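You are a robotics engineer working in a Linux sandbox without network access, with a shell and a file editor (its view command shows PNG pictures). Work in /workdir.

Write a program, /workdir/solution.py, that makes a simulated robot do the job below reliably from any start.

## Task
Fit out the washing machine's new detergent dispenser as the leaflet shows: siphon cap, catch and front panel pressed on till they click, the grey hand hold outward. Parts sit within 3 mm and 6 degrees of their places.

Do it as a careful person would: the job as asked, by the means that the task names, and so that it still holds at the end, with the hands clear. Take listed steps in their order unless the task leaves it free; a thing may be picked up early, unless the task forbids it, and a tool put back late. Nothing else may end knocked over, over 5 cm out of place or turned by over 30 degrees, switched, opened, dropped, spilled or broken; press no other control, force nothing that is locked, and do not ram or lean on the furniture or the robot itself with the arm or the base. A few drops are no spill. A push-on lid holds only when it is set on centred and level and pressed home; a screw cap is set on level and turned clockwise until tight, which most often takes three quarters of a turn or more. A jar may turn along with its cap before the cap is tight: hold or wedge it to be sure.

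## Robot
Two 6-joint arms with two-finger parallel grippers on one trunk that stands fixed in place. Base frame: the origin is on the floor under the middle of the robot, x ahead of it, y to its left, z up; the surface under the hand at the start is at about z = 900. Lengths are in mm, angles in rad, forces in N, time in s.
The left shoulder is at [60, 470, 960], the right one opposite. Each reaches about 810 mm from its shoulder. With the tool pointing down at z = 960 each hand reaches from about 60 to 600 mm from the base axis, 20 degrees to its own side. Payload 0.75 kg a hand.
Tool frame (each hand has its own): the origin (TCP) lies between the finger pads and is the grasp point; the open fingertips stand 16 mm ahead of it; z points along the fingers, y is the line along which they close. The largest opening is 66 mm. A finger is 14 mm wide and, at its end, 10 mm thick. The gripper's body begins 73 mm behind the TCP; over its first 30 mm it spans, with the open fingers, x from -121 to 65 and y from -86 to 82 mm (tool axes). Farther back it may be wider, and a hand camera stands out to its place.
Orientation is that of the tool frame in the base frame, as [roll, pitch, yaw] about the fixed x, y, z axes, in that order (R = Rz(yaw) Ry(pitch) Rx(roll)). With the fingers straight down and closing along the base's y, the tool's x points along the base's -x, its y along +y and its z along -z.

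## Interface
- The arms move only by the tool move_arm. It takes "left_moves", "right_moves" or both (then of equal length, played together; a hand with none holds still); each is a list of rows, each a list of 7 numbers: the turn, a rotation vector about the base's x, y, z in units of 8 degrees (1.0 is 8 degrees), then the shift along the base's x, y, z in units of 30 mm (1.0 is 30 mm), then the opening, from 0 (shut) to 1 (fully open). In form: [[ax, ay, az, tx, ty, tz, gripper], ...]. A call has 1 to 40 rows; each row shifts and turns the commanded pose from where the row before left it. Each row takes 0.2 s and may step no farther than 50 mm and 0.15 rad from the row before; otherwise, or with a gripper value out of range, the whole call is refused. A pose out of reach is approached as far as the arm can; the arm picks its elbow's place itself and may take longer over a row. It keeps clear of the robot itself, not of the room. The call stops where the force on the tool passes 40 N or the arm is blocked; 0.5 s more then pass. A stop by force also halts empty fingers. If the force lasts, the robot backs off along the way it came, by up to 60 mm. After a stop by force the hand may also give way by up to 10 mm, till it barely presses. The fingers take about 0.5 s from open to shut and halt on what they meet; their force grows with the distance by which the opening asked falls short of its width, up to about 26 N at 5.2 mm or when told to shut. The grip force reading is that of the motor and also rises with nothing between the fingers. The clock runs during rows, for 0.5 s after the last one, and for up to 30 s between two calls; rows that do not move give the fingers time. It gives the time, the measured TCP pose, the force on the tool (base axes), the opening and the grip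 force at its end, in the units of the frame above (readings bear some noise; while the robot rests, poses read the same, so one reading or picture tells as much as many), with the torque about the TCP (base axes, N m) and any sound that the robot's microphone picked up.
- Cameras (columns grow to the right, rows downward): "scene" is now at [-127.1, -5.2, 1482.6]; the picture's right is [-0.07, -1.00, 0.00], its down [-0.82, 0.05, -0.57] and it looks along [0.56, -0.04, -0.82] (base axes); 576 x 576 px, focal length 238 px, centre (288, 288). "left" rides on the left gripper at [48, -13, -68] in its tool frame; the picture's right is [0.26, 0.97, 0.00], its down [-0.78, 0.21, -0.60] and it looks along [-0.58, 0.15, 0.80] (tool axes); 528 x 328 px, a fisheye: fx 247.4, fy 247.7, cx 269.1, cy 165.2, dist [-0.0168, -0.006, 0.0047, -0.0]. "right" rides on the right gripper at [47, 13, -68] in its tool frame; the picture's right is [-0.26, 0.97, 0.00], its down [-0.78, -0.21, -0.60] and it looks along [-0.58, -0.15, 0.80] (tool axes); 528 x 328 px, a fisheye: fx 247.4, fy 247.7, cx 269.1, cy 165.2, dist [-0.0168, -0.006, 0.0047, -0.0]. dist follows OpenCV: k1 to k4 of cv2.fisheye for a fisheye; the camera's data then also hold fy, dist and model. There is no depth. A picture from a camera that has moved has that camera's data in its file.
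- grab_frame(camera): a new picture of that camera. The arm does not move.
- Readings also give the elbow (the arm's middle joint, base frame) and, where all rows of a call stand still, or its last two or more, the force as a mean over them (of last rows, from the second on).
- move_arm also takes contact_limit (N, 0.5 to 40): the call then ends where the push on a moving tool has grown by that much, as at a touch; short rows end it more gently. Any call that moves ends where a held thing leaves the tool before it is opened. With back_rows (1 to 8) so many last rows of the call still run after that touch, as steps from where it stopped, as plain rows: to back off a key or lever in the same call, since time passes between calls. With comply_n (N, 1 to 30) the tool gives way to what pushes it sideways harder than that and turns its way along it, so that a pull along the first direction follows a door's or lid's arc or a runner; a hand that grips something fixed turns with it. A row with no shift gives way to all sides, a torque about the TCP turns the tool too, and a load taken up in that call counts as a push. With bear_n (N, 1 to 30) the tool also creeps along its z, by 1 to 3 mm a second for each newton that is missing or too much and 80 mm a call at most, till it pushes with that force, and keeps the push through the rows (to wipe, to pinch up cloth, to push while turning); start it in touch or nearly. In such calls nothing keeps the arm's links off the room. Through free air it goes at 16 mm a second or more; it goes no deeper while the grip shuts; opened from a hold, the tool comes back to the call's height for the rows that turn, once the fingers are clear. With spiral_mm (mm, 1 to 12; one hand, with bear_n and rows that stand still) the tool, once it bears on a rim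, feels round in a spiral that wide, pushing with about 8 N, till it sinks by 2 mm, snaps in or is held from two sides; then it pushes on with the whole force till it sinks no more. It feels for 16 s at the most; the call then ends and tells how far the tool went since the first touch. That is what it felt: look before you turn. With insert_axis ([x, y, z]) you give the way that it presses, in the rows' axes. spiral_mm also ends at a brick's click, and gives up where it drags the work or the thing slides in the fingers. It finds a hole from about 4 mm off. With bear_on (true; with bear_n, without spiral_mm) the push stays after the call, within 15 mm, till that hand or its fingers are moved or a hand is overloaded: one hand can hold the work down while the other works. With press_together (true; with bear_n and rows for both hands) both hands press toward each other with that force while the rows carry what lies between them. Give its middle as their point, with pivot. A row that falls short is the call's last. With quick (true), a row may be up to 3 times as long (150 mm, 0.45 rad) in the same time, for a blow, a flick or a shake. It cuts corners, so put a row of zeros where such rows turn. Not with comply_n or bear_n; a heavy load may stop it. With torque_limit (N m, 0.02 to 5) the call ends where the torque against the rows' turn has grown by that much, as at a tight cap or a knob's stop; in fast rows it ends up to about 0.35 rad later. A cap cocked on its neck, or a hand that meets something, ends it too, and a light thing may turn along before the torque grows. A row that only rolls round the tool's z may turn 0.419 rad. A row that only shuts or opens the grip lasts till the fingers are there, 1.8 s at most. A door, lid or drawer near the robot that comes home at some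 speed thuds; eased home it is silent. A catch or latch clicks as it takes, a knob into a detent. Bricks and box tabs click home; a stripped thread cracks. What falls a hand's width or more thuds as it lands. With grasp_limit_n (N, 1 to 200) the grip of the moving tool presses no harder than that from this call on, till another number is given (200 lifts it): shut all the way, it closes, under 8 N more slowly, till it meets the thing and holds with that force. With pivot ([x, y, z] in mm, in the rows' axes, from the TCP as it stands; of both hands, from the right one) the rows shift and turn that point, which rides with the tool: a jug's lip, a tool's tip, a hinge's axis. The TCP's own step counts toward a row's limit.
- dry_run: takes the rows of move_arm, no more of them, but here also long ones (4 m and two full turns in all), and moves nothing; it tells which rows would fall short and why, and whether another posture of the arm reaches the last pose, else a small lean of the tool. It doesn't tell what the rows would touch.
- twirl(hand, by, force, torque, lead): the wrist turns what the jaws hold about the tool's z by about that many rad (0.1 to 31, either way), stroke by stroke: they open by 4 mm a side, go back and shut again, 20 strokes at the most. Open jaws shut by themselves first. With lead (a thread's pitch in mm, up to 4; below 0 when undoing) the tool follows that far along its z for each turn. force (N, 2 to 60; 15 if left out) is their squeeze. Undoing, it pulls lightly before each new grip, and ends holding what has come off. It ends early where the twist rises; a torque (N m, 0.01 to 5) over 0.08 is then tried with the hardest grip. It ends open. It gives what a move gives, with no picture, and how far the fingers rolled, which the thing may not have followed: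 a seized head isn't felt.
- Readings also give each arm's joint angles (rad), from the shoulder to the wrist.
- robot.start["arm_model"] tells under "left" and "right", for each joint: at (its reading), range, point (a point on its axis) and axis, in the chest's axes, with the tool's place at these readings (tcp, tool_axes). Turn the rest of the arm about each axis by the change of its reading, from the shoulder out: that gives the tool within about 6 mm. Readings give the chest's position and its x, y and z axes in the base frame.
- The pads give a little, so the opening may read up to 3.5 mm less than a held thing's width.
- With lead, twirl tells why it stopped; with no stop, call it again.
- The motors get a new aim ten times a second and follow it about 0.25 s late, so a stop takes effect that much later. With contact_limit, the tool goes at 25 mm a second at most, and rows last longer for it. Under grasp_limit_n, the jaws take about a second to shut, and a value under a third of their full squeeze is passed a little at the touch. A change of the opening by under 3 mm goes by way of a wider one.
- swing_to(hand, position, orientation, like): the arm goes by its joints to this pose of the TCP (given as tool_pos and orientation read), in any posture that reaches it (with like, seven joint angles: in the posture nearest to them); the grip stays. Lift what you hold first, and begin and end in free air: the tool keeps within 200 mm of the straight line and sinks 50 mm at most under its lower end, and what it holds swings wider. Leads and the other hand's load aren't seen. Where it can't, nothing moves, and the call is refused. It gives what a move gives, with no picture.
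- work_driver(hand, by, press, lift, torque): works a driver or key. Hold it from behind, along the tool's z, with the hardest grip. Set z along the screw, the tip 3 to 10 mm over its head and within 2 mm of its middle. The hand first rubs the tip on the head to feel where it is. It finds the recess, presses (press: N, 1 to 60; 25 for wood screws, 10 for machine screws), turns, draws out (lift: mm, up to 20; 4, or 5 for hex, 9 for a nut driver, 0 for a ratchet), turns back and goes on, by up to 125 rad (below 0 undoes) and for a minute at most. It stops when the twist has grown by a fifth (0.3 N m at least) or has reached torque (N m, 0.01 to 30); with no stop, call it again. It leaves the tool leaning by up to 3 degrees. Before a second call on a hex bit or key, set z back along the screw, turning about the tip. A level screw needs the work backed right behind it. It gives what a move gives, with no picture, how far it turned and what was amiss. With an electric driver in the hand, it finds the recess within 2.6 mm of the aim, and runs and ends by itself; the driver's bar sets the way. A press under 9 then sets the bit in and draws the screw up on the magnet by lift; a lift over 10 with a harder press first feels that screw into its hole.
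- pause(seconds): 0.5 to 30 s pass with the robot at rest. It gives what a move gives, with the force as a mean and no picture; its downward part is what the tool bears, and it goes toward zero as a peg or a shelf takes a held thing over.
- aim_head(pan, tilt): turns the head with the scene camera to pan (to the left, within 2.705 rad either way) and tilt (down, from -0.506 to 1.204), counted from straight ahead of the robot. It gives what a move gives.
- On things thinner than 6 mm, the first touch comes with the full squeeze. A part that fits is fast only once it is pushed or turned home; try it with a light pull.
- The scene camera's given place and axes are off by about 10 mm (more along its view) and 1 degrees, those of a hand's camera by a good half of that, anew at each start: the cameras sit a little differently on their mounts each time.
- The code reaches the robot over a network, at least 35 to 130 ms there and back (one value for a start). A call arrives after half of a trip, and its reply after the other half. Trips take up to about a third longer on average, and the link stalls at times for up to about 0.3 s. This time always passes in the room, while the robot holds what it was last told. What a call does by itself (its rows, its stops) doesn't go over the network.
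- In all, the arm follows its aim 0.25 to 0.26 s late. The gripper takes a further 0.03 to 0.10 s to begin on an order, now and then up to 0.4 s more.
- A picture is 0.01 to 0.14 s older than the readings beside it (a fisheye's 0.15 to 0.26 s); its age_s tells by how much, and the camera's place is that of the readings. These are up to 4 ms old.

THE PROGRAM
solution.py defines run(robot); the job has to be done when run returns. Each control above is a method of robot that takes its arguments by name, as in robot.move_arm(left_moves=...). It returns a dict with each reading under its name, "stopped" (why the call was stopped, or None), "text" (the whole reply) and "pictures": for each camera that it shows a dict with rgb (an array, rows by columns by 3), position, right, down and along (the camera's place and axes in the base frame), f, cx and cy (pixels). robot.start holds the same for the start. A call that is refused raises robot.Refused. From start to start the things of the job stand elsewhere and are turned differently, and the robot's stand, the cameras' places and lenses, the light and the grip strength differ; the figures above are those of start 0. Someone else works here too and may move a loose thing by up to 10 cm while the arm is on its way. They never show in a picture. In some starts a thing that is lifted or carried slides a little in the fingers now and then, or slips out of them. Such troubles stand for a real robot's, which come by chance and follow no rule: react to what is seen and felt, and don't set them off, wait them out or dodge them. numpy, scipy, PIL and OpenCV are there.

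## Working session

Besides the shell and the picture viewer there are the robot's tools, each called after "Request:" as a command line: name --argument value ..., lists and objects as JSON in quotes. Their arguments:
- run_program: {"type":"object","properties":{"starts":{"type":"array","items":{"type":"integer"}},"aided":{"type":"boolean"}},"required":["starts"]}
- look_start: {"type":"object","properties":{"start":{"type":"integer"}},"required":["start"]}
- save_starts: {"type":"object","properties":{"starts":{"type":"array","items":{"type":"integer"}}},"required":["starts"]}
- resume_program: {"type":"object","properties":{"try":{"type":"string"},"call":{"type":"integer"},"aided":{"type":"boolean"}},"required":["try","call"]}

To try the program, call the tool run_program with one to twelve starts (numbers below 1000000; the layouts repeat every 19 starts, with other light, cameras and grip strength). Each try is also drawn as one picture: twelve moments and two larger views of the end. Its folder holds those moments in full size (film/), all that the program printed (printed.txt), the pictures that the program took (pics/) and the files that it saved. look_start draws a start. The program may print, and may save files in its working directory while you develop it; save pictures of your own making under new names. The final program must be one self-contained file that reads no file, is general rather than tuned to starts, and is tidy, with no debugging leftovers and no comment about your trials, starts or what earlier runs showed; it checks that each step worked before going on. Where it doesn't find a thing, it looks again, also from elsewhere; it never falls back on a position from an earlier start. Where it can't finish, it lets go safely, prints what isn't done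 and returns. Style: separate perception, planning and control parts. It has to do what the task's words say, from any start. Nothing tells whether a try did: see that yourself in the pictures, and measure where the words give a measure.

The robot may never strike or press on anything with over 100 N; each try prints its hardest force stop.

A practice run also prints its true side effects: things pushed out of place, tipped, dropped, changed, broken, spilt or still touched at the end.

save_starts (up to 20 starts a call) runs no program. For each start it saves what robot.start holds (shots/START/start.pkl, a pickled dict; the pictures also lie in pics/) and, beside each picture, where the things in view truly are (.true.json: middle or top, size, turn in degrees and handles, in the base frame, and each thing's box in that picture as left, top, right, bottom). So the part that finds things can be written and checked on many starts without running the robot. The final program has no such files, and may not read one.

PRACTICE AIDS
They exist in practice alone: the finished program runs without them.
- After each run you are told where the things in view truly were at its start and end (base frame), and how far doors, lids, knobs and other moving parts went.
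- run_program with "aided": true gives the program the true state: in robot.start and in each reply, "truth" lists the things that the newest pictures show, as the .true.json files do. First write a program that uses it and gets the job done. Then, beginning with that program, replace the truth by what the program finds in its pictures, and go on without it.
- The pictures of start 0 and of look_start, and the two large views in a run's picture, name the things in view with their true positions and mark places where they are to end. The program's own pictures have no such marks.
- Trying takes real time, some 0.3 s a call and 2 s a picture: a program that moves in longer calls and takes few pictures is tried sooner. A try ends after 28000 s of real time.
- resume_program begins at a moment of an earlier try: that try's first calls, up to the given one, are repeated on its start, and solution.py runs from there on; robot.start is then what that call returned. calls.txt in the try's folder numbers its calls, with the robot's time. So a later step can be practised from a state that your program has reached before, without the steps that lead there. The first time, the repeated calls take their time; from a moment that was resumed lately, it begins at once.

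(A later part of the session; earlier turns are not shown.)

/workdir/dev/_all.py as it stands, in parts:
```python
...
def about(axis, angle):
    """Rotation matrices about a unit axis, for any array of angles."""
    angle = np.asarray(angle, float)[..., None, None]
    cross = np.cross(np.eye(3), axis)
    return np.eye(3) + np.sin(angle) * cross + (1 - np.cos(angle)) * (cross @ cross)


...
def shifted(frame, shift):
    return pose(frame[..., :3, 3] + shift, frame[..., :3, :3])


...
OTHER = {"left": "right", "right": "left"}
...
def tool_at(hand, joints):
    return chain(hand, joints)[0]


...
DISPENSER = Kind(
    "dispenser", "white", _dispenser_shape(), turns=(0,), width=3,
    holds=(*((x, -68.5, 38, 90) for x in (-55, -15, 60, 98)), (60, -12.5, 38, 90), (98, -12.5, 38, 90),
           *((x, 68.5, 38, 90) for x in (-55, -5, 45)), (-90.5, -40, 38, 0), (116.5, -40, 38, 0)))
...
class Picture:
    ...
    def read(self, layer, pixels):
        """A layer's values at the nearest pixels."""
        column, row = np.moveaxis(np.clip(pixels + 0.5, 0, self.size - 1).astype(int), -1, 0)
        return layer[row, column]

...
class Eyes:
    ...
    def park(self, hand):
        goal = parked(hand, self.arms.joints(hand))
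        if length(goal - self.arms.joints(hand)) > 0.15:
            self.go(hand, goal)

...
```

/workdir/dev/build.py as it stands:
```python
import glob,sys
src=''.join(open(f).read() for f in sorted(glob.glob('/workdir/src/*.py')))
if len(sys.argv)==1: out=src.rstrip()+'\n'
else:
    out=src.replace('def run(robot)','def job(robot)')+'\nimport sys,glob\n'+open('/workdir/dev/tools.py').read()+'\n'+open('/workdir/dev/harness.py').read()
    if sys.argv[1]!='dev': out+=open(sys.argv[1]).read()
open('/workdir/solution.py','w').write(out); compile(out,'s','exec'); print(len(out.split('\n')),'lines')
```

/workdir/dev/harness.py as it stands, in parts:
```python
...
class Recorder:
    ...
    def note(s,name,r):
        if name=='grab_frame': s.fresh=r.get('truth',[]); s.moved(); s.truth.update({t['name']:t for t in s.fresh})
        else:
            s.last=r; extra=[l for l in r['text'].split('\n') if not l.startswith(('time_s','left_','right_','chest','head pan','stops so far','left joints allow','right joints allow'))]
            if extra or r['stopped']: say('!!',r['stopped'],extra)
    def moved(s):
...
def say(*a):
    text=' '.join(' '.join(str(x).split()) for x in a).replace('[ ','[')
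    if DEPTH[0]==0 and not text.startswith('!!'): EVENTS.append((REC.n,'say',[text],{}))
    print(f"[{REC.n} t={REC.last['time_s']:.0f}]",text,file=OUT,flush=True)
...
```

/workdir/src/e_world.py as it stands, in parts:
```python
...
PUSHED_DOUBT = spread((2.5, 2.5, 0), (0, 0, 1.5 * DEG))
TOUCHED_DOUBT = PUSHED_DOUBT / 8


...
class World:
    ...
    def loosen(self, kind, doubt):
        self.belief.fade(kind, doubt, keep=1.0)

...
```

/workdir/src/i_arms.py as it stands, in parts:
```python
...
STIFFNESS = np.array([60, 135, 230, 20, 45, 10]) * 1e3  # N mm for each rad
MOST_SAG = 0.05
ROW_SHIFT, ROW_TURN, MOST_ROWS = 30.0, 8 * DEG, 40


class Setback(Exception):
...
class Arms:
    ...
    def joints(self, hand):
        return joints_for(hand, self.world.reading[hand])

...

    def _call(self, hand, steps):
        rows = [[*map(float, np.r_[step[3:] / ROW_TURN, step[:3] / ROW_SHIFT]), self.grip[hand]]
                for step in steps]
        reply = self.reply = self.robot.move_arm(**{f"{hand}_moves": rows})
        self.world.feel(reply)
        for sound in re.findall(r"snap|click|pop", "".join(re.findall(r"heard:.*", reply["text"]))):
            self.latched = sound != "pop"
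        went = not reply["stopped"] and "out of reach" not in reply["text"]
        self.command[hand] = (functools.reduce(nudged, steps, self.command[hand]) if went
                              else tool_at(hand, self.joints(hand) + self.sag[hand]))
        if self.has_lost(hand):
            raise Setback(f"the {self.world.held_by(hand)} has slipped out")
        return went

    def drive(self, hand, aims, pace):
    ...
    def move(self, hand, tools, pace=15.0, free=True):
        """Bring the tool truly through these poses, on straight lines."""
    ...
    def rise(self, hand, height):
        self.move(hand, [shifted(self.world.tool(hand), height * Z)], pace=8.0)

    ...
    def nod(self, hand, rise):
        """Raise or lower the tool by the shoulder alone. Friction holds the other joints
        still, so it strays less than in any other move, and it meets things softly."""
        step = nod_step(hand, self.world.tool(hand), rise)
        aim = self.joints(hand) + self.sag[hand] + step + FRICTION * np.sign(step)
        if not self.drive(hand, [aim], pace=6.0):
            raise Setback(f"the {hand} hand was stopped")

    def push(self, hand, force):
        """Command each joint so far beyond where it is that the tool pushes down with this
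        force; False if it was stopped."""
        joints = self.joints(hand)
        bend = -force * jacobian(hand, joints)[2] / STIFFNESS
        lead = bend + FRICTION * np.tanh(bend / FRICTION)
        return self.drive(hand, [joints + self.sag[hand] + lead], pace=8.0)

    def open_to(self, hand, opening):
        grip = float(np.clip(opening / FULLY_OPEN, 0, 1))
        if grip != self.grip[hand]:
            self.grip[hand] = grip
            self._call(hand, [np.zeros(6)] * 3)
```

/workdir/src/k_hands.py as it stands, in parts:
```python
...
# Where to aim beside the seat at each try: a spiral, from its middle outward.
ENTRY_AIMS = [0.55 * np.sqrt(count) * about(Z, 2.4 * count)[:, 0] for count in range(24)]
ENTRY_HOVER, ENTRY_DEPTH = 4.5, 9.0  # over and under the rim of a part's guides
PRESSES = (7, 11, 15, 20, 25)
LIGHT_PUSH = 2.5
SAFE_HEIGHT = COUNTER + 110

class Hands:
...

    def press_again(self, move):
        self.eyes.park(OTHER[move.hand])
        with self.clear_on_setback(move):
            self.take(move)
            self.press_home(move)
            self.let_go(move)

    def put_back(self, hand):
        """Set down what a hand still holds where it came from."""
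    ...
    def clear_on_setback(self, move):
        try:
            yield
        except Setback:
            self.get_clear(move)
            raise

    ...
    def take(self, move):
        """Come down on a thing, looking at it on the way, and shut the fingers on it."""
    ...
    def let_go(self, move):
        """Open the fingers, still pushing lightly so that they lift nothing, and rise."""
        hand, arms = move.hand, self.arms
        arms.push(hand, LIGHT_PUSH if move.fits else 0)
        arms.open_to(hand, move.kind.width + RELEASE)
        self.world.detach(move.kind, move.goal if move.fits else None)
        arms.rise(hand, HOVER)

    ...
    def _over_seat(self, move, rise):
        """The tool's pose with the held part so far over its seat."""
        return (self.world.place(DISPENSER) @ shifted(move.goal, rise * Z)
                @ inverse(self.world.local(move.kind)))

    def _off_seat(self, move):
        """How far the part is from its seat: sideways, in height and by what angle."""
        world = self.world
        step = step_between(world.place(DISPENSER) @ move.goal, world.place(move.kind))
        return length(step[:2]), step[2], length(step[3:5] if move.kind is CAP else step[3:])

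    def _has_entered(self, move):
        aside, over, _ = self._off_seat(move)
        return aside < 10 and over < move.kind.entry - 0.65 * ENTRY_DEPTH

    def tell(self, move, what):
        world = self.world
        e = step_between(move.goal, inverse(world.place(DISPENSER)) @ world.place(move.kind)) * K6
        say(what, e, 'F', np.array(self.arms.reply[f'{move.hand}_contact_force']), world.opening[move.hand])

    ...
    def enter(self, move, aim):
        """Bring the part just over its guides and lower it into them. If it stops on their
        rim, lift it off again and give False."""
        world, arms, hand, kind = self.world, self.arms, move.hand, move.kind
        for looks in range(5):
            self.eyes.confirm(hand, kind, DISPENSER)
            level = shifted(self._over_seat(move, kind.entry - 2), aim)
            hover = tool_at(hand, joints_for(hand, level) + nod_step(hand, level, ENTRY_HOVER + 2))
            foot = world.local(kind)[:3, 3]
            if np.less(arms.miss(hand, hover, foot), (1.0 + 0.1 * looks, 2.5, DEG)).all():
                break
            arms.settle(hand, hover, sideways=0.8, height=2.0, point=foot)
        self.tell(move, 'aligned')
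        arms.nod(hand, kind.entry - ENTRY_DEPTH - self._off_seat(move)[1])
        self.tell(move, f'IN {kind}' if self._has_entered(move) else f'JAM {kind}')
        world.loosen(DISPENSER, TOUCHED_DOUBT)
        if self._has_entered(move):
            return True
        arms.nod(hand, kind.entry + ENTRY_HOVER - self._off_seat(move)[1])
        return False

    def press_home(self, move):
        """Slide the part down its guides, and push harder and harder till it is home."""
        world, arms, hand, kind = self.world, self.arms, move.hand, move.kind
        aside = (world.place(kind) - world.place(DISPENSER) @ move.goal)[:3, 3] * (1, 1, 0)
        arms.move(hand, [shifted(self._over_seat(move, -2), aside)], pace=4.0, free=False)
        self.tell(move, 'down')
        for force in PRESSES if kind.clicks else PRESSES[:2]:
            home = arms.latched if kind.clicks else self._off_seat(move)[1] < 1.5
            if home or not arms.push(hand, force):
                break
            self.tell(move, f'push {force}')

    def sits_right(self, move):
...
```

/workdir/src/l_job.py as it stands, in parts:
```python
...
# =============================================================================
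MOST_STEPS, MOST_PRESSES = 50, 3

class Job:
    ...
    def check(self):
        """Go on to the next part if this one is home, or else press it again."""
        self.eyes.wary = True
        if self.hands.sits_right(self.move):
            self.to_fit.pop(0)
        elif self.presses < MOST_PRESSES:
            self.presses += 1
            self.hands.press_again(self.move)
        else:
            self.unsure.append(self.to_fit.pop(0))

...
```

```bash
cd /workdir && cp -r src old/src_020 && python3 - <<'E'
import re
def sub(f,a,b):
    s=open(f).read(); assert s.count(a)==1,(f,a,s.count(a)); open(f,'w').write(s.replace(a,b))
f='src/i_arms.py'
sub(f,'''MOST_SAG = 0.05
''','''MOST_SAG = 0.05
BEARS_WEIGHT = np.array([0, 1, 1, 0, 0, 0])  # the shoulder and the elbow
SPIRAL_CREEP = 10.0  # how much deeper the command lies after a spiral that found nothing
''')
sub(f,'''    def _call(self, hand, steps):
''','''    def _call(self, hand, steps, **options):
''')
sub(f,'''self.robot.move_arm(**{f"{hand}_moves": rows})''','''self.robot.move_arm(**{f"{hand}_moves": rows}, **options)''')
sub(f,'''        went = not reply["stopped"] and "out of reach" not in reply["text"]
        self.command[hand] = (functools.reduce(nudged, steps, self.command[hand]) if went
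                              else tool_at(hand, self.joints(hand) + self.sag[hand]))
''','''        went = not reply["stopped"] and "out of reach" not in reply["text"]
        if went:
            self.command[hand] = functools.reduce(nudged, steps, self.command[hand])
        else:
            self.command[hand] = self.world.reading[hand]
            self.sag[hand] = self.sag[hand] * BEARS_WEIGHT
''')
sub(f,'''    def open_to(self''','''    def feel_round(self, hand):
        """Bear down on a rim and feel round in a spiral, till the held part sinks in."""
        if self._call(hand, [np.zeros(6)] * 3, bear_n=4, spiral_mm=3, insert_axis=[0, 0, -1]):
            self.command[hand] = shifted(self.command[hand], -SPIRAL_CREEP * Z)

    def open_to(self''')
f='src/k_hands.py'
sub(f,'''ENTRY_AIMS = [0.55 * np.sqrt(count) * about(Z, 2.4 * count)[:, 0] for count in range(24)]''','''ENTRY_AIMS = [np.sqrt(count) * about(Z, 2.4 * count)[:, 0] for count in range(8)]''')
sub(f,'''        """Bring the part just over its guides and lower it into them. If it stops on their
        rim, lift it off again and give False."""''','''        """Bring the part just over its guides and lower it into them. If it stops on their
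        rim, feel round for the way in; if there is none, lift it off again and give False."""''')
sub(f,'''        world.loosen(DISPENSER, TOUCHED_DOUBT)
        if self._has_entered(move):
            return True
        arms.nod(hand, kind.entry + ENTRY_HOVER - self._off_seat(move)[1])
        return False
''','''        if not self._has_entered(move):
            arms.feel_round(hand)
            self.tell(move, f'FELT {kind}' if self._has_entered(move) else f'STUCK {kind}')
        if self._has_entered(move):
            return True
        world.loosen(DISPENSER, PUSHED_DOUBT)
        arms.rise(hand, kind.entry + 12 - self._off_seat(move)[1])
        return False
''')
sub(f,'''    def press_home(self, move):
        """Slide the part down its guides, and push harder and harder till it is home."""''','''    def press_home(self, move, hardest):
        """Slide the part down its guides, and push harder and harder till it is home."""''')
sub(f,'''        arms.move(hand, [shifted(self._over_seat(move, -2), aside)], pace=4.0, free=False)
        self.tell(move, 'down')
        for force in PRESSES if kind.clicks else PRESSES[:2]:
            home = arms.latched if kind.clicks else self._off_seat(move)[1] < 1.5
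            if home or not arms.push(hand, force):
                break
            self.tell(move, f'push {force}')
''','''        if not self._is_home(move):
            arms.move(hand, [shifted(self._over_seat(move, -2), aside)], pace=4.0, free=False)
            self.tell(move, 'down')
        for force in range(FIRST_PUSH, hardest + 1, 4):
            if self._is_home(move) or not arms.push(hand, force):
                break
            self.tell(move, f'push {force}')
''')
sub(f,'''    def tell(self''','''    def _is_home(self, move):
        return self.arms.latched if move.kind.clicks else self._off_seat(move)[1] < 1.0

    def tell(self''')
sub(f,'''PRESSES = (7, 11, 15, 20, 25)
LIGHT_PUSH = 2.5
''','''LIGHT_PUSH, FIRST_PUSH = 2.5, 7  # N
HARDEST_PUSHES = (11, 15, 19, 23)  # at the first press, and at each that follows
''')
sub(f,'''    def press_again(self, move):
        self.eyes.park(OTHER[move.hand])
        with self.clear_on_setback(move):
            self.take(move)
            self.press_home(move)''','''    def press_again(self, move, hardest):
        self.eyes.park(OTHER[move.hand])
        with self.clear_on_setback(move):
            self.take(move)
            self.press_home(move, hardest)''')
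sub(f,'''        self.press_home(move)
        self.let_go(move)

    def enter''','''        self.press_home(move, HARDEST_PUSHES[0])
        self.let_go(move)

    def enter''')
f='src/l_job.py'
sub(f,'MOST_STEPS, MOST_PRESSES = 50, 3','MOST_STEPS = 50')
sub(f,'''        elif self.presses < MOST_PRESSES:
            self.presses += 1
            self.hands.press_again(self.move)''','''        elif self.presses < len(HARDEST_PUSHES):
            self.presses += 1
            self.hands.press_again(self.move, HARDEST_PUSHES[self.presses - 1])''')
sub('src/e_world.py','TOUCHED_DOUBT = PUSHED_DOUBT / 8\n','')
E
grep -n TOUCHED_DOUBT src/*.py dev/*.py | grep -v _all; cat dev/st.py; grep -n "out of reach" -r runs/0[12]*/log.txt | head -3 | cut -c1-400
```

```text
import re,glob,sys
for pat in sys.argv[1:]:
  for f in sorted(glob.glob(f'/workdir/runs/{pat}*/log.txt')):
    L=open(f).read().split('\n'); out=[]; n=0; first=None
    for l in L:
        m=re.match(r'\[(\d+) t=\d+\] (.*)',l)
        if not m: continue
        c,t=int(m.group(1)),m.group(2)
        if t.startswith('MOVE'):
            w=t.split(); hand='L' if ' left' in t else 'R'; out.append(f"{hand}{'' if 'fits' in t else '>'}{w[1][:3]}{w[-1]}"); n=0
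        elif t.startswith('JAM'): n+=1
        elif t.startswith('IN ') and n: out.append(f'J{n}'); n=0
        elif t.startswith('SETBACK'): out.append(f"{f'J{n} ' if n else ''}<{c}:{t[12:50]}>")
        elif t.startswith('!!') and not re.search('TRUTH|heard: snap',t): out.append(f'!{c}:{t[3:70]}')
        elif t.startswith('SEATED') and 'False' in t.split('[')[0].split()[-2]: out.append(f'?{c}unseen')
    print(f.split('/')[-2][9:],' '.join(out))
runs/017_start0/log.txt:7:[132 t=201] !! None ['right hand out of reach, approached as far as the arm can: row 1 (row 1: the arm is stretched; short by 8.0 mm and 0.0 rad)']
runs/017_start0/log.txt:8:[133 t=202] !! None ['right hand out of reach, approached as far as the arm can: row 1 (row 1: the arm is stretched; short by 11.0 mm and 0.0 rad)']
runs/017_start0/log.txt:9:[134 t=203] !! None ['right hand out of reach, approached as far as the arm can: row 1 (row 1: the arm is stretched; short by 10.0 mm and 0.0 rad)']
```

```bash
cd /workdir && python3 - <<'E'
def sub(f,a,b):
    s=open(f).read(); assert s.count(a)==1,(f,a,s.count(a)); open(f,'w').write(s.replace(a,b))
f='src/i_arms.py'
sub(f,'''        else:
            self.command[hand] = self.world.reading[hand]
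            self.sag[hand] = self.sag[hand] * BEARS_WEIGHT
''','''        elif reply["stopped"]:
            self.command[hand] = self.world.reading[hand]
            self.sag[hand] = self.sag[hand] * BEARS_WEIGHT
        else:
            self.command[hand] = tool_at(hand, self.joints(hand) + self.sag[hand])
''')
f='src/k_hands.py'
sub(f,'''    def _is_home(self, move):
        return self.arms.latched if move.kind.clicks else self._off_seat(move)[1] < 1.0

''','')
sub(f,'''        if not self._is_home(move):
            arms.move''','''        if not arms.latched:
            arms.move''')
sub(f,'''            if self._is_home(move) or not arms.push(hand, force):''','''            home = arms.latched if kind.clicks else self._off_seat(move)[1] < 1.5
            if home or not arms.push(hand, force):''')
f='dev/st.py'
sub(f,'''        elif t.startswith('IN ') and n: out.append(f'J{n}'); n=0
''','''        elif t.startswith('IN ') and n: out.append(f'J{n}'); n=0
        elif t.startswith('FELT'): out.append(f'F{n}'); n=0
        elif t.startswith('push') and int(t.split()[1])>7: out.append('p'+t.split()[1])
''')
sub(f,"'TRUTH|heard: snap'","'TRUTH|heard: snap|it sank and|went since the first'")
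sub('dev/harness.py',"if extra or r['stopped']: say('!!',r['stopped'],extra)","if extra or r['stopped']: say('!!',extra)")
E
sed -n '/def fit/,$p' src/k_hands.py; python3 dev/build.py dev
```

```text
    def fit(self, move):
        hand, kind = move.hand, move.kind
        self.arms.latched = False
        self.eyes.go(hand, overhead(hand, self._over_seat(move, kind.entry), 35), pace=25.0)
        self.eyes.confirm(hand, kind, DISPENSER)
        if strain(hand, self._over_seat(move, 0), kind.entry + 14) == np.inf:
            raise Setback(f"the {kind} can't reach its seat as it is held")
        self.arms.settle(hand, self._over_seat(move, kind.entry + 14), sideways=3.0, height=3.0)
        if not any(self.enter(move, aim) for aim in ENTRY_AIMS):
            raise Setback(f"the {kind} does not go in")
        self.press_home(move, HARDEST_PUSHES[0])
        self.let_go(move)

    def enter(self, move, aim):
        """Bring the part just over its guides and lower it into them. If it stops on their
        rim, feel round for the way in; if there is none, lift it off again and give False."""
        world, arms, hand, kind = self.world, self.arms, move.hand, move.kind
        for looks in range(5):
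            self.eyes.confirm(hand, kind, DISPENSER)
            level = shifted(self._over_seat(move, kind.entry - 2), aim)
            hover = tool_at(hand, joints_for(hand, level) + nod_step(hand, level, ENTRY_HOVER + 2))
            foot = world.local(kind)[:3, 3]
            if np.less(arms.miss(hand, hover, foot), (1.0 + 0.1 * looks, 2.5, DEG)).all():
                break
            arms.settle(hand, hover, sideways=0.8, height=2.0, point=foot)
        self.tell(move, 'aligned')
        arms.nod(hand, kind.entry - ENTRY_DEPTH - self._off_seat(move)[1])
        self.tell(move, f'IN {kind}' if self._has_entered(move) else f'JAM {kind}')
        if not self._has_entered(move):
            arms.feel_round(hand)
            self.tell(move, f'FELT {kind}' if self._has_entered(move) else f'STUCK {kind}')
        if self._has_entered(move):
            return True
        world.loosen(DISPENSER, PUSHED_DOUBT)
        arms.rise(hand, kind.entry + 12 - self._off_seat(move)[1])
        return False

    def press_home(self, move, hardest):
        """Slide the part down its guides, and push harder and harder till it is home."""
        world, arms, hand, kind = self.world, self.arms, move.hand, move.kind
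        aside = (world.place(kind) - world.place(DISPENSER) @ move.goal)[:3, 3] * (1, 1, 0)
        if not arms.latched:
            arms.move(hand, [shifted(self._over_seat(move, -2), aside)], pace=4.0, free=False)
            self.tell(move, 'down')
        for force in range(FIRST_PUSH, hardest + 1, 4):
            home = arms.latched if kind.clicks else self._off_seat(move)[1] < 1.5
            if home or not arms.push(hand, force):
                break
            self.tell(move, f'push {force}')

    def sits_right(self, move):
        """Whether the part that was let go is seen in its seat, and has clicked if it must."""
        world, kind = self.world, move.kind
        seen = self.eyes.sees_in_dispenser(move.hand, kind)
        self.tell(move, f'SEATED {move.kind} {seen} {self.arms.latched}')
        if kind.clicks and self.arms.latched:
            return True
        if not seen:
            world.forget(kind)
            raise Setback(f"the {kind} is not in its seat")
        aside, over, angle = self._off_seat(move)
        return not kind.clicks and aside < 3 and over < 3 and angle < 5 * DEG


2253 lines
```

Request:
run_program --starts '[54,55,56,57,58,59,60,61]' --aided true

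```text
start 54: the program ran to its end; ended at 1339 s after 999 calls; force stops 1, the hardest at 40 N; side effects: none; picture: runs/029_start54/film.png
truly, at the start (base frame, mm): white detergent dispenser middle [473.0, 275.0, 925.0], turned 108.0 degrees; blue liquid flap middle [490.0, -275.0, 936.0], turned -66.0 degrees; purple softener cover middle [367.0, -278.0, 914.0], turned 116.0 degrees; blue siphon cap middle [485.0, -104.0, 926.0], turned -99.0 degrees; green release catch middle [494.0, -194.0, 911.0], turned -105.0 degrees; dispenser front panel middle [491.0, 17.0, 934.0], turned 115.0 degrees; oven temperature dial middle [299.0, -550.0, 798.0], turned to 0.0 degrees (shut 0.0, open 260.0)
truly, at the end (base frame, mm): white detergent dispenser middle [469.0, -101.0, 925.0], turned 166.0 degrees; blue liquid flap middle [447.0, -54.0, 934.0], turned -14.0 degrees; purple softener cover middle [498.0, -121.0, 948.0], turned -14.0 degrees; blue siphon cap middle [387.0, -95.0, 936.0], turned 179.0 degrees; green release catch middle [371.0, -132.0, 951.0], turned 167.0 degrees; dispenser front panel middle [508.0, -394.0, 934.0], turned 59.0 degrees; oven temperature dial middle [299.0, -550.0, 798.0], turned to 0.0 degrees (shut 0.0, open 260.0); leaflet middle [469.0, 708.0, 1033.0], turned -93.0 degrees
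truly, parts that move: oven temperature dial turns from 0 (shut) to 260 (open) degrees: 0 at the start, 0 to 0 on the way, 0 at the end; top drawer slides from 0 (shut) to 475 (open) mm: 0 at the start, 0 to 0 on the way, 0 at the end; floor spray bottle trigger turns from 0 (shut) to 20 (open) degrees: -0 at the start, -0 to -0 on the way, -0 at the end; second drawer slides from 0 (shut) to 475 (open) mm: 0 at the start, 0 to 0 on the way, 0 at the end; oven mode dial turns from 0 (shut) to 270 (open) degrees: 0 at the start, 0 to 0 on the way, 0 at the end; oven door turns from 0 (shut) to 88 (open) degrees: -0 at the start, -0 to -0 on the way, -0 at the end
Setback: the siphon cap is not where it was.
Setback: the hand did not get to the siphon cap.
Setback: the hand did not get to the siphon cap.
Setback: the hand did not get to the siphon cap.
Setback: the hand did not get to the siphon cap.
Setback: the hand did not get to the siphon cap.
Setback: the hand did not get to the siphon cap.
Setback: the right hand was stopped.
Setback: the dispenser is not where it was.
Setback: the front panel is not where it was.
Setback: the front panel has slipped out.
Setback: the front panel has slipped out.
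Setback: the front panel has slipped out.
Not fitted: front panel.
cpu 183

start 55: the program ran to its end; ended at 1303 s after 890 calls; force stops 0; side effects: none; picture: runs/029_start55/film.png
truly, at the start (base frame, mm): white detergent dispenser middle [419.0, 119.0, 925.0], turned 74.0 degrees; blue liquid flap middle [471.0, -483.0, 936.0], turned -115.0 degrees; purple softener cover middle [346.0, -493.0, 914.0], turned 102.0 degrees; blue siphon cap middle [441.0, -335.0, 926.0], turned -99.0 degrees; green release catch middle [385.0, -287.0, 911.0], turned -91.0 degrees; dispenser front panel middle [394.0, -111.0, 934.0], turned -174.0 degrees; leaflet middle [416.0, 512.0, 1033.0], turned -93.0 degrees; spare mop pad middle [615.0, 497.0, 905.0]; flap stand middle [471.0, -483.0, 911.0], turned -115.0 degrees; oven mode dial middle [249.0, -410.0, 798.0], turned to 0.0 degrees (shut 0.0, open 270.0); floor spray bottle trigger middle [632.0, 147.0, 1114.0], turned to -0.0 degrees (shut 0.0, open 20.0); sponge middle [630.0, -420.0, 916.0]; floor spray bottle head middle [639.0, 117.0, 1036.0], turned -78.0 degrees; microfibre cloth middle [700.0, -180.0, 906.0]
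truly, at the end (base frame, mm): white detergent dispenser middle [347.0, -250.0, 925.0], turned 26.0 degrees; blue liquid flap middle [394.0, -271.0, 934.0], turned -154.0 degrees; purple softener cover middle [347.0, -498.0, 914.0], turned 102.0 degrees; blue siphon cap middle [445.0, -348.0, 926.0], turned -94.0 degrees; green release catch middle [624.0, -356.0, 908.0], turned -57.0 degrees; dispenser front panel middle [339.0, -423.0, 911.0], turned 93.0 degrees; leaflet middle [416.0, 512.0, 1033.0], turned -93.0 degrees; oven mode dial middle [249.0, -410.0, 798.0], turned to 0.0 degrees (shut 0.0, open 270.0); flap stand middle [471.0, -484.0, 911.0], turned -115.0 degrees; oven temperature dial middle [249.0, -750.0, 798.0], turned to 0.0 degrees (shut 0.0, open 260.0)
truly, parts that move: oven mode dial turns from 0 (shut) to 270 (open) degrees: 0 at the start, 0 to 0 on the way, 0 at the end; floor spray bottle trigger turns from 0 (shut) to 20 (open) degrees: -0 at the start, -0 to -0 on the way, -0 at the end; oven temperature dial turns from 0 (shut) to 260 (open) degrees: 0 at the start, 0 to 0 on the way, 0 at the end; top drawer slides from 0 (shut) to 475 (open) mm: 0 at the start, 0 to 0 on the way, 0 at the end; second drawer slides from 0 (shut) to 475 (open) mm: 0 at the start, 0 to 0 on the way, 0 at the end
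Setback: the hand did not get to the siphon cap.
Setback: the hand did not get to the siphon cap.
Setback: the hand did not get to the siphon cap.
Setback: the hand did not get to the siphon cap.
Setback: the hand did not get to the siphon cap.
Setback: the hand did not get to the siphon cap.
Setback: the hand did not get to the siphon cap.
Setback: the hand did not get to the siphon cap.
Setback: the hand did not get to the siphon cap.
Setback: the hand did not get to the siphon cap.
Setback: the hand did not get to the siphon cap.
Setback: the hand did not get to the siphon cap.
Setback: the hand did not get to the siphon cap.
Setback: the hand did not get to the siphon cap.
Setback: the hand did not get to the siphon cap.
Setback: the hand did not get to the siphon cap.
Setback: the hand did not get to the siphon cap.
Setback: the hand did not get to the siphon cap.
Setback: the hand did not get to the siphon cap.
Setback: the hand did not get to the siphon cap.
Setback: the hand did not get to the siphon cap.
Setback: the hand did not get to the siphon cap.
Setback: the hand did not get to the siphon cap.
Setback: the hand did not get to the siphon cap.
Setback: the hand did not get to the siphon cap.
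Setback: the hand did not get to the siphon cap.
Setback: the hand did not get to the siphon cap.
Setback: the hand did not get to the siphon cap.
Setback: the dispenser is not where it was.
Not found: dispenser.
Not fitted: siphon cap, cover, catch, front panel.
cpu 130

start 56: the program ran to its end; ended at 425 s after 269 calls; force stops 0; side effects: none; picture: runs/029_start56/film.png
truly, at the start (base frame, mm): white detergent dispenser middle [471.0, 162.0, 925.0], turned -22.0 degrees; blue liquid flap middle [507.0, -309.0, 936.0], turned -93.0 degrees; purple softener cover middle [484.0, -374.0, 914.0], turned 178.0 degrees; blue siphon cap middle [490.0, -180.0, 926.0], turned 40.0 degrees; green release catch middle [430.0, -167.0, 911.0], turned -92.0 degrees; dispenser front panel middle [470.0, -68.0, 934.0], turned 96.0 degrees; flap stand middle [506.0, -309.0, 911.0], turned -93.0 degrees; oven mode dial middle [299.0, -310.0, 798.0], turned to 0.0 degrees (shut 0.0, open 270.0); floor spray bottle head middle [689.0, 217.0, 1036.0], turned -78.0 degrees; floor spray bottle trigger middle [682.0, 247.0, 1114.0], turned to -0.0 degrees (shut 0.0, open 20.0); top drawer middle [556.0, 85.0, 772.0], slid to 0.0 (shut 0.0, open 475.0)
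truly, at the end (base frame, mm): white detergent dispenser middle [395.0, -162.0, 925.0], turned -92.0 degrees; blue liquid flap middle [354.0, -193.0, 934.0], turned -92.0 degrees; purple softener cover middle [410.0, -131.0, 948.0], turned -92.0 degrees; blue siphon cap middle [406.0, -243.0, 936.0], turned -39.0 degrees; green release catch middle [445.0, -252.0, 951.0], turned -92.0 degrees; dispenser front panel middle [399.0, -50.0, 940.0], turned -93.0 degrees; leaflet middle [475.0, 618.0, 1033.0], turned -89.0 degrees; oven temperature dial middle [299.0, -650.0, 798.0], turned to 0.0 degrees (shut 0.0, open 260.0); oven mode dial middle [299.0, -310.0, 798.0], turned to 0.0 degrees (shut 0.0, open 270.0)
truly, parts that move: oven mode dial turns from 0 (shut) to 270 (open) degrees: 0 at the start, 0 to 0 on the way, 0 at the end; floor spray bottle trigger turns from 0 (shut) to 20 (open) degrees: -0 at the start, -0 to -0 on the way, -0 at the end; top drawer slides from 0 (shut) to 475 (open) mm: 0 at the start, 0 to 0 on the way, 0 at the end; oven temperature dial turns from 0 (shut) to 260 (open) degrees: 0 at the start, 0 to 0 on the way, 0 at the end; second drawer slides from 0 (shut) to 475 (open) mm: 0 at the start, 0 to 0 on the way, 0 at the end; oven door turns from 0 (shut) to 88 (open) degrees: -0 at the start, -0 to -0 on the way, -0 at the end
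All parts are fitted.
cpu 73

start 57: the program ran to its end; ended at 456 s after 277 calls; force stops 0; side effects: none; picture: runs/029_start57/film.png
truly, at the start (base frame, mm): white detergent dispenser middle [466.0, 134.0, 925.0], turned -81.0 degrees; blue liquid flap middle [387.0, -419.0, 936.0], turned -62.0 degrees; purple softener cover middle [465.0, -284.0, 914.0], turned -147.0 degrees; blue siphon cap middle [472.0, -160.0, 926.0], turned -77.0 degrees; green release catch middle [366.0, -334.0, 911.0], turned -116.0 degrees; dispenser front panel middle [343.0, -120.0, 934.0], turned -158.0 degrees; flap stand middle [387.0, -420.0, 911.0], turned -62.0 degrees; oven mode dial middle [249.0, -360.0, 798.0], turned to 0.0 degrees (shut 0.0, open 270.0); floor spray bottle head middle [639.0, 167.0, 1036.0], turned -78.0 degrees; floor spray bottle trigger middle [632.0, 197.0, 1114.0], turned to -0.0 degrees (shut 0.0, open 20.0); floor spray bottle middle [640.0, 160.0, 1003.0], turned -78.0 degrees; top drawer middle [506.0, 35.0, 772.0], slid to 0.0 (shut 0.0, open 475.0); sponge middle [630.0, -370.0, 916.0]
truly, at the end (base frame, mm): white detergent dispenser middle [362.0, -49.0, 925.0], turned -90.0 degrees; blue liquid flap middle [322.0, -82.0, 934.0], turned -90.0 degrees; purple softener cover middle [375.0, -17.0, 948.0], turned -90.0 degrees; blue siphon cap middle [376.0, -130.0, 936.0], turned 72.0 degrees; green release catch middle [416.0, -136.0, 951.0], turned -90.0 degrees; dispenser front panel middle [361.0, 63.0, 940.0], turned -90.0 degrees; leaflet middle [405.0, 531.0, 1033.0], turned -89.0 degrees; flap stand middle [387.0, -420.0, 911.0], turned -61.0 degrees; oven mode dial middle [249.0, -360.0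, 798.0], turned to 0.0 degrees (shut 0.0, open 270.0); oven temperature dial middle [249.0, -700.0, 798.0], turned to 0.0 degrees (shut 0.0, open 260.0)
truly, parts that move: oven mode dial turns from 0 (shut) to 270 (open) degrees: 0 at the start, 0 to 0 on the way, 0 at the end; floor spray bottle trigger turns from 0 (shut) to 20 (open) degrees: -0 at the start, -0 to -0 on the way, -0 at the end; top drawer slides from 0 (shut) to 475 (open) mm: 0 at the start, 0 to 0 on the way, 0 at the end; oven temperature dial turns from 0 (shut) to 260 (open) degrees: 0 at the start, 0 to 0 on the way, 0 at the end; second drawer slides from 0 (shut) to 475 (open) mm: 0 at the start, 0 to 0 on the way, 0 at the end
Setback: the front panel has slipped out.
Setback: the dispenser is not where it was.
Setback: the cover is not where it was.
All parts are fitted.
cpu 95

start 58: the program ran to its end; ended at 347 s after 209 calls; force stops 0; side effects: none; picture: runs/029_start58/film.png
truly, at the start (base frame, mm): white detergent dispenser middle [417.0, 104.0, 925.0], turned -45.0 degrees; blue liquid flap middle [366.0, -315.0, 936.0], turned -99.0 degrees; purple softener cover middle [423.0, -107.0, 914.0], turned 11.0 degrees; blue siphon cap middle [461.0, -296.0, 926.0], turned -82.0 degrees; green release catch middle [428.0, -481.0, 911.0], turned 95.0 degrees; dispenser front panel middle [418.0, -173.0, 934.0], turned -87.0 degrees; flap stand middle [366.0, -316.0, 911.0], turned -99.0 degrees; oven mode dial middle [249.0, -360.0, 798.0], turned to 0.0 degrees (shut 0.0, open 270.0); floor spray bottle head middle [639.0, 167.0, 1036.0], turned -78.0 degrees; floor spray bottle trigger middle [632.0, 197.0, 1114.0], turned to -0.0 degrees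 (shut 0.0, open 20.0); floor spray bottle middle [640.0, 160.0, 1003.0], turned -78.0 degrees; top drawer middle [506.0, 35.0, 772.0], slid to 0.0 (shut 0.0, open 475.0); sponge middle [630.0, -370.0, 916.0]
truly, at the end (base frame, mm): white detergent dispenser middle [357.0, -128.0, 925.0], turned -89.0 degrees; blue liquid flap middle [317.0, -162.0, 934.0], turned -89.0 degrees; purple softener cover middle [369.0, -96.0, 948.0], turned 90.0 degrees; blue siphon cap middle [371.0, -209.0, 936.0], turned -69.0 degrees; green release catch middle [411.0, -216.0, 951.0], turned 91.0 degrees; dispenser front panel middle [355.0, -16.0, 940.0], turned -89.0 degrees; leaflet middle [419.0, 565.0, 1033.0], turned -92.0 degrees; flap stand middle [366.0, -316.0, 911.0], turned -99.0 degrees; oven mode dial middle [249.0, -360.0, 798.0], turned to 0.0 degrees (shut 0.0, open 270.0); oven temperature dial middle [249.0, -700.0, 798.0], turned to 0.0 degrees (shut 0.0, open 260.0)
truly, parts that move: oven mode dial turns from 0 (shut) to 270 (open) degrees: 0 at the start, 0 to 0 on the way, 0 at the end; floor spray bottle trigger turns from 0 (shut) to 20 (open) degrees: -0 at the start, -0 to -0 on the way, -0 at the end; top drawer slides from 0 (shut) to 475 (open) mm: 0 at the start, 0 to 0 on the way, 0 at the end; oven temperature dial turns from 0 (shut) to 260 (open) degrees: 0 at the start, 0 to 0 on the way, 0 at the end; second drawer slides from 0 (shut) to 475 (open) mm: 0 at the start, 0 to 0 on the way, 0 at the end; oven door turns from 0 (shut) to 88 (open) degrees: -0 at the start, -0 to -0 on the way, -0 at the end
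All parts are fitted.
cpu 68

start 59: the program ran to its end; ended at 1546 s after 1042 calls; force stops 0; side effects: none; picture: runs/029_start59/film.png
truly, at the start (base frame, mm): white detergent dispenser middle [461.0, 164.0, 925.0], turned 71.0 degrees; blue liquid flap middle [418.0, -383.0, 936.0], turned -101.0 degrees; purple softener cover middle [485.0, -70.0, 914.0], turned 112.0 degrees; blue siphon cap middle [414.0, -242.0, 926.0], turned -70.0 degrees; green release catch middle [359.0, -313.0, 911.0], turned -61.0 degrees; dispenser front panel middle [400.0, -165.0, 934.0], turned -100.0 degrees; flap stand middle [418.0, -384.0, 911.0], turned -101.0 degrees; floor spray bottle head middle [639.0, 167.0, 1036.0], turned -78.0 degrees; floor spray bottle trigger middle [632.0, 197.0, 1114.0], turned to -0.0 degrees (shut 0.0, open 20.0); oven mode dial middle [249.0, -360.0, 798.0], turned to 0.0 degrees (shut 0.0, open 270.0); floor spray bottle middle [640.0, 160.0, 1003.0], turned -78.0 degrees; top drawer middle [506.0, 35.0, 772.0], slid to 0.0 (shut 0.0, open 475.0)
truly, at the end (base frame, mm): white detergent dispenser middle [384.0, -76.0, 925.0], turned 110.0 degrees; blue liquid flap middle [410.0, -31.0, 934.0], turned -70.0 degrees; purple softener cover middle [512.0, -267.0, 914.0], turned 30.0 degrees; blue siphon cap middle [424.0, -235.0, 926.0], turned -65.0 degrees; green release catch middle [359.0, -313.0, 911.0], turned -61.0 degrees; dispenser front panel middle [333.0, -416.0, 934.0], turned 30.0 degrees; leaflet middle [400.0, 575.0, 1033.0], turned -90.0 degrees; oven mode dial middle [249.0, -360.0, 798.0], turned to 0.0 degrees (shut 0.0, open 270.0); flap stand middle [418.0, -384.0, 911.0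], turned -101.0 degrees; oven temperature dial middle [249.0, -700.0, 798.0], turned to 0.0 degrees (shut 0.0, open 260.0)
truly, parts that move: floor spray bottle trigger turns from 0 (shut) to 20 (open) degrees: -0 at the start, -0 to -0 on the way, -0 at the end; oven mode dial turns from 0 (shut) to 270 (open) degrees: 0 at the start, 0 to 0 on the way, 0 at the end; top drawer slides from 0 (shut) to 475 (open) mm: 0 at the start, 0 to 0 on the way, 0 at the end; oven temperature dial turns from 0 (shut) to 260 (open) degrees: 0 at the start, 0 to 0 on the way, 0 at the end; second drawer slides from 0 (shut) to 475 (open) mm: 0 at the start, 0 to 0 on the way, 0 at the end
Setback: the dispenser is not where it was.
Setback: the hand did not get to the flap.
Setback: the hand did not get to the flap.
Setback: the hand did not get to the flap.
Setback: the hand did not get to the siphon cap.
Setback: the hand did not get to the siphon cap.
Setback: the hand did not get to the siphon cap.
Setback: the hand did not get to the siphon cap.
Setback: the hand did not get to the siphon cap.
Setback: the hand did not get to the siphon cap.
Setback: the hand did not get to the siphon cap.
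Setback: the hand did not get to the siphon cap.
Setback: the hand did not get to the siphon cap.
Setback: the hand did not get to the siphon cap.
Setback: the hand did not get to the siphon cap.
Setback: the hand did not get to the siphon cap.
Setback: the hand did not get to the siphon cap.
Setback: the hand did not get to the siphon cap.
Setback: the hand did not get to the siphon cap.
Setback: the hand did not get to the siphon cap.
Setback: the hand did not get to the siphon cap.
Setback: the hand did not get to the siphon cap.
Setback: the hand did not get to the siphon cap.
Setback: the hand did not get to the siphon cap.
Setback: the hand did not get to the siphon cap.
Setback: the hand did not get to the siphon cap.
Setback: the hand did not get to the siphon cap.
Setback: the hand did not get to the siphon cap.
Setback: the hand did not get to the siphon cap.
Setback: the hand did not get to the siphon cap.
Setback: the hand did not get to the siphon cap.
Setback: the hand did not get to the siphon cap.
Setback: the hand did not get to the siphon cap.
Setback: the hand did not get to the siphon cap.
Setback: the hand did not get to the siphon cap.
Setback: the hand did not get to the siphon cap.
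Setback: the hand did not get to the siphon cap.
Setback: the hand did not get to the siphon cap.
Setback: the hand did not get to the siphon cap.
Setback: the hand did not get to the siphon cap.
Setback: the hand did not get to the siphon cap.
Setback: the hand did not get to the siphon cap.
Setback: the hand did not get to the siphon cap.
Setback: the hand did not get to the siphon cap.
Setback: the hand did not get to the siphon cap.
Put in, but perhaps not home: flap.
Not fitted: siphon cap, cover, catch, front panel.
cpu 109

start 60: the program ran to its end; ended at 760 s after 385 calls; force stops 0; side effects: floor spray was pushed out of place; picture: runs/029_start60/film.png
truly, at the start (base frame, mm): white detergent dispenser middle [461.0, 250.0, 925.0], turned -100.0 degrees; blue liquid flap middle [399.0, -390.0, 936.0], turned -118.0 degrees; purple softener cover middle [422.0, -278.0, 914.0], turned 83.0 degrees; blue siphon cap middle [325.0, -92.0, 926.0], turned -84.0 degrees; green release catch middle [380.0, -202.0, 911.0], turned -105.0 degrees; dispenser front panel middle [407.0, 0.0, 934.0], turned -116.0 degrees; floor spray bottle head middle [639.0, 217.0, 1036.0], turned -78.0 degrees; floor spray bottle trigger middle [632.0, 247.0, 1114.0], turned to -0.0 degrees (shut 0.0, open 20.0); flap stand middle [399.0, -390.0, 911.0], turned -118.0 degrees; oven mode dial middle [249.0, -310.0, 798.0], turned to 0.0 degrees (shut 0.0, open 270.0); floor spray bottle middle [640.0, 210.0, 1003.0], turned -78.0 degrees; top drawer middle [506.0, 85.0, 772.0], slid to 0.0 (shut 0.0, open 475.0)
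truly, at the end (base frame, mm): white detergent dispenser middle [384.0, -54.0, 925.0], turned -103.0 degrees; blue liquid flap middle [333.0, -79.0, 959.0], turned -103.0 degrees; purple softener cover middle [422.0, -278.0, 914.0], turned 83.0 degrees; blue siphon cap middle [315.0, -211.0, 926.0], turned -88.0 degrees; green release catch middle [380.0, -202.0, 911.0], turned -105.0 degrees; dispenser front panel middle [309.0, 274.0, 934.0], turned 0.0 degrees; leaflet middle [422.0, 612.0, 1033.0], turned -92.0 degrees; flap stand middle [398.0, -391.0, 911.0], turned -119.0 degrees; oven temperature dial middle [249.0, -650.0, 798.0], turned to 0.0 degrees (shut 0.0, open 260.0); oven mode dial middle [249.0, -310.0, 798.0], turned to 0.0 degrees (shut 0.0, open 270.0)
truly, parts that move: floor spray bottle trigger turns from 0 (shut) to 20 (open) degrees: -0 at the start, -0 to -0 on the way, -0 at the end; oven mode dial turns from 0 (shut) to 270 (open) degrees: 0 at the start, 0 to 0 on the way, 0 at the end; top drawer slides from 0 (shut) to 475 (open) mm: 0 at the start, 0 to 0 on the way, 0 at the end; oven temperature dial turns from 0 (shut) to 260 (open) degrees: 0 at the start, 0 to 0 on the way, 0 at the end; second drawer slides from 0 (shut) to 475 (open) mm: 0 at the start, 0 to 0 on the way, 0 at the end
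Setback: the flap is not in its seat.
Setback: the flap is not where it was.
Setback: the flap is not where it was.
Setback: the flap is not where it was.
Setback: the flap is not where it was.
Setback: the flap is not where it was.
Setback: the flap is not where it was.
Setback: the flap is not where it was.
Setback: the flap is not where it was.
Setback: the flap is not where it was.
Setback: the flap is not where it was.
Setback: the flap is not where it was.
Not found: flap.
Not fitted: flap, siphon cap, cover, catch, front panel.
cpu 146

start 61: the program ran to its end; ended at 360 s after 236 calls; force stops 0; side effects: none; picture: runs/029_start61/film.png
truly, at the start (base frame, mm): white detergent dispenser middle [442.0, 136.0, 925.0], turned -86.0 degrees; blue liquid flap middle [364.0, -404.0, 936.0], turned -80.0 degrees; purple softener cover middle [397.0, -37.0, 914.0], turned -15.0 degrees; blue siphon cap middle [472.0, -289.0, 926.0], turned -116.0 degrees; green release catch middle [371.0, -335.0, 911.0], turned -53.0 degrees; dispenser front panel middle [412.0, -143.0, 934.0], turned -112.0 degrees; flap stand middle [364.0, -405.0, 911.0], turned -80.0 degrees; floor spray bottle head middle [639.0, 167.0, 1036.0], turned -78.0 degrees; floor spray bottle trigger middle [632.0, 197.0, 1114.0], turned to -0.0 degrees (shut 0.0, open 20.0); oven mode dial middle [249.0, -360.0, 798.0], turned to 0.0 degrees (shut 0.0, open 270.0); floor spray bottle middle [640.0, 160.0, 1003.0], turned -78.0 degrees; top drawer middle [506.0, 35.0, 772.0], slid to 0.0 (shut 0.0, open 475.0); sponge middle [630.0, -370.0, 916.0]
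truly, at the end (base frame, mm): white detergent dispenser middle [358.0, -159.0, 925.0], turned -91.0 degrees; blue liquid flap middle [317.0, -192.0, 934.0], turned -91.0 degrees; purple softener cover middle [371.0, -127.0, 948.0], turned 89.0 degrees; blue siphon cap middle [370.0, -240.0, 936.0], turned -106.0 degrees; green release catch middle [410.0, -248.0, 951.0], turned 90.0 degrees; dispenser front panel middle [359.0, -47.0, 940.0], turned -91.0 degrees; leaflet middle [424.0, 560.0, 1033.0], turned -90.0 degrees; flap stand middle [364.0, -404.0, 911.0], turned -79.0 degrees; oven mode dial middle [249.0, -360.0, 798.0], turned to 0.0 degrees (shut 0.0, open 270.0); oven temperature dial middle [249.0, -700.0, 798.0], turned to 0.0 degrees (shut 0.0, open 260.0)
truly, parts that move: floor spray bottle trigger turns from 0 (shut) to 20 (open) degrees: -0 at the start, -0 to -0 on the way, -0 at the end; oven mode dial turns from 0 (shut) to 270 (open) degrees: 0 at the start, 0 to 0 on the way, 0 at the end; top drawer slides from 0 (shut) to 475 (open) mm: 0 at the start, 0 to 0 on the way, 0 at the end; oven temperature dial turns from 0 (shut) to 260 (open) degrees: 0 at the start, 0 to 0 on the way, 0 at the end; second drawer slides from 0 (shut) to 475 (open) mm: 0 at the start, 0 to 0 on the way, 0 at the end
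All parts are fitted.
cpu 72
```

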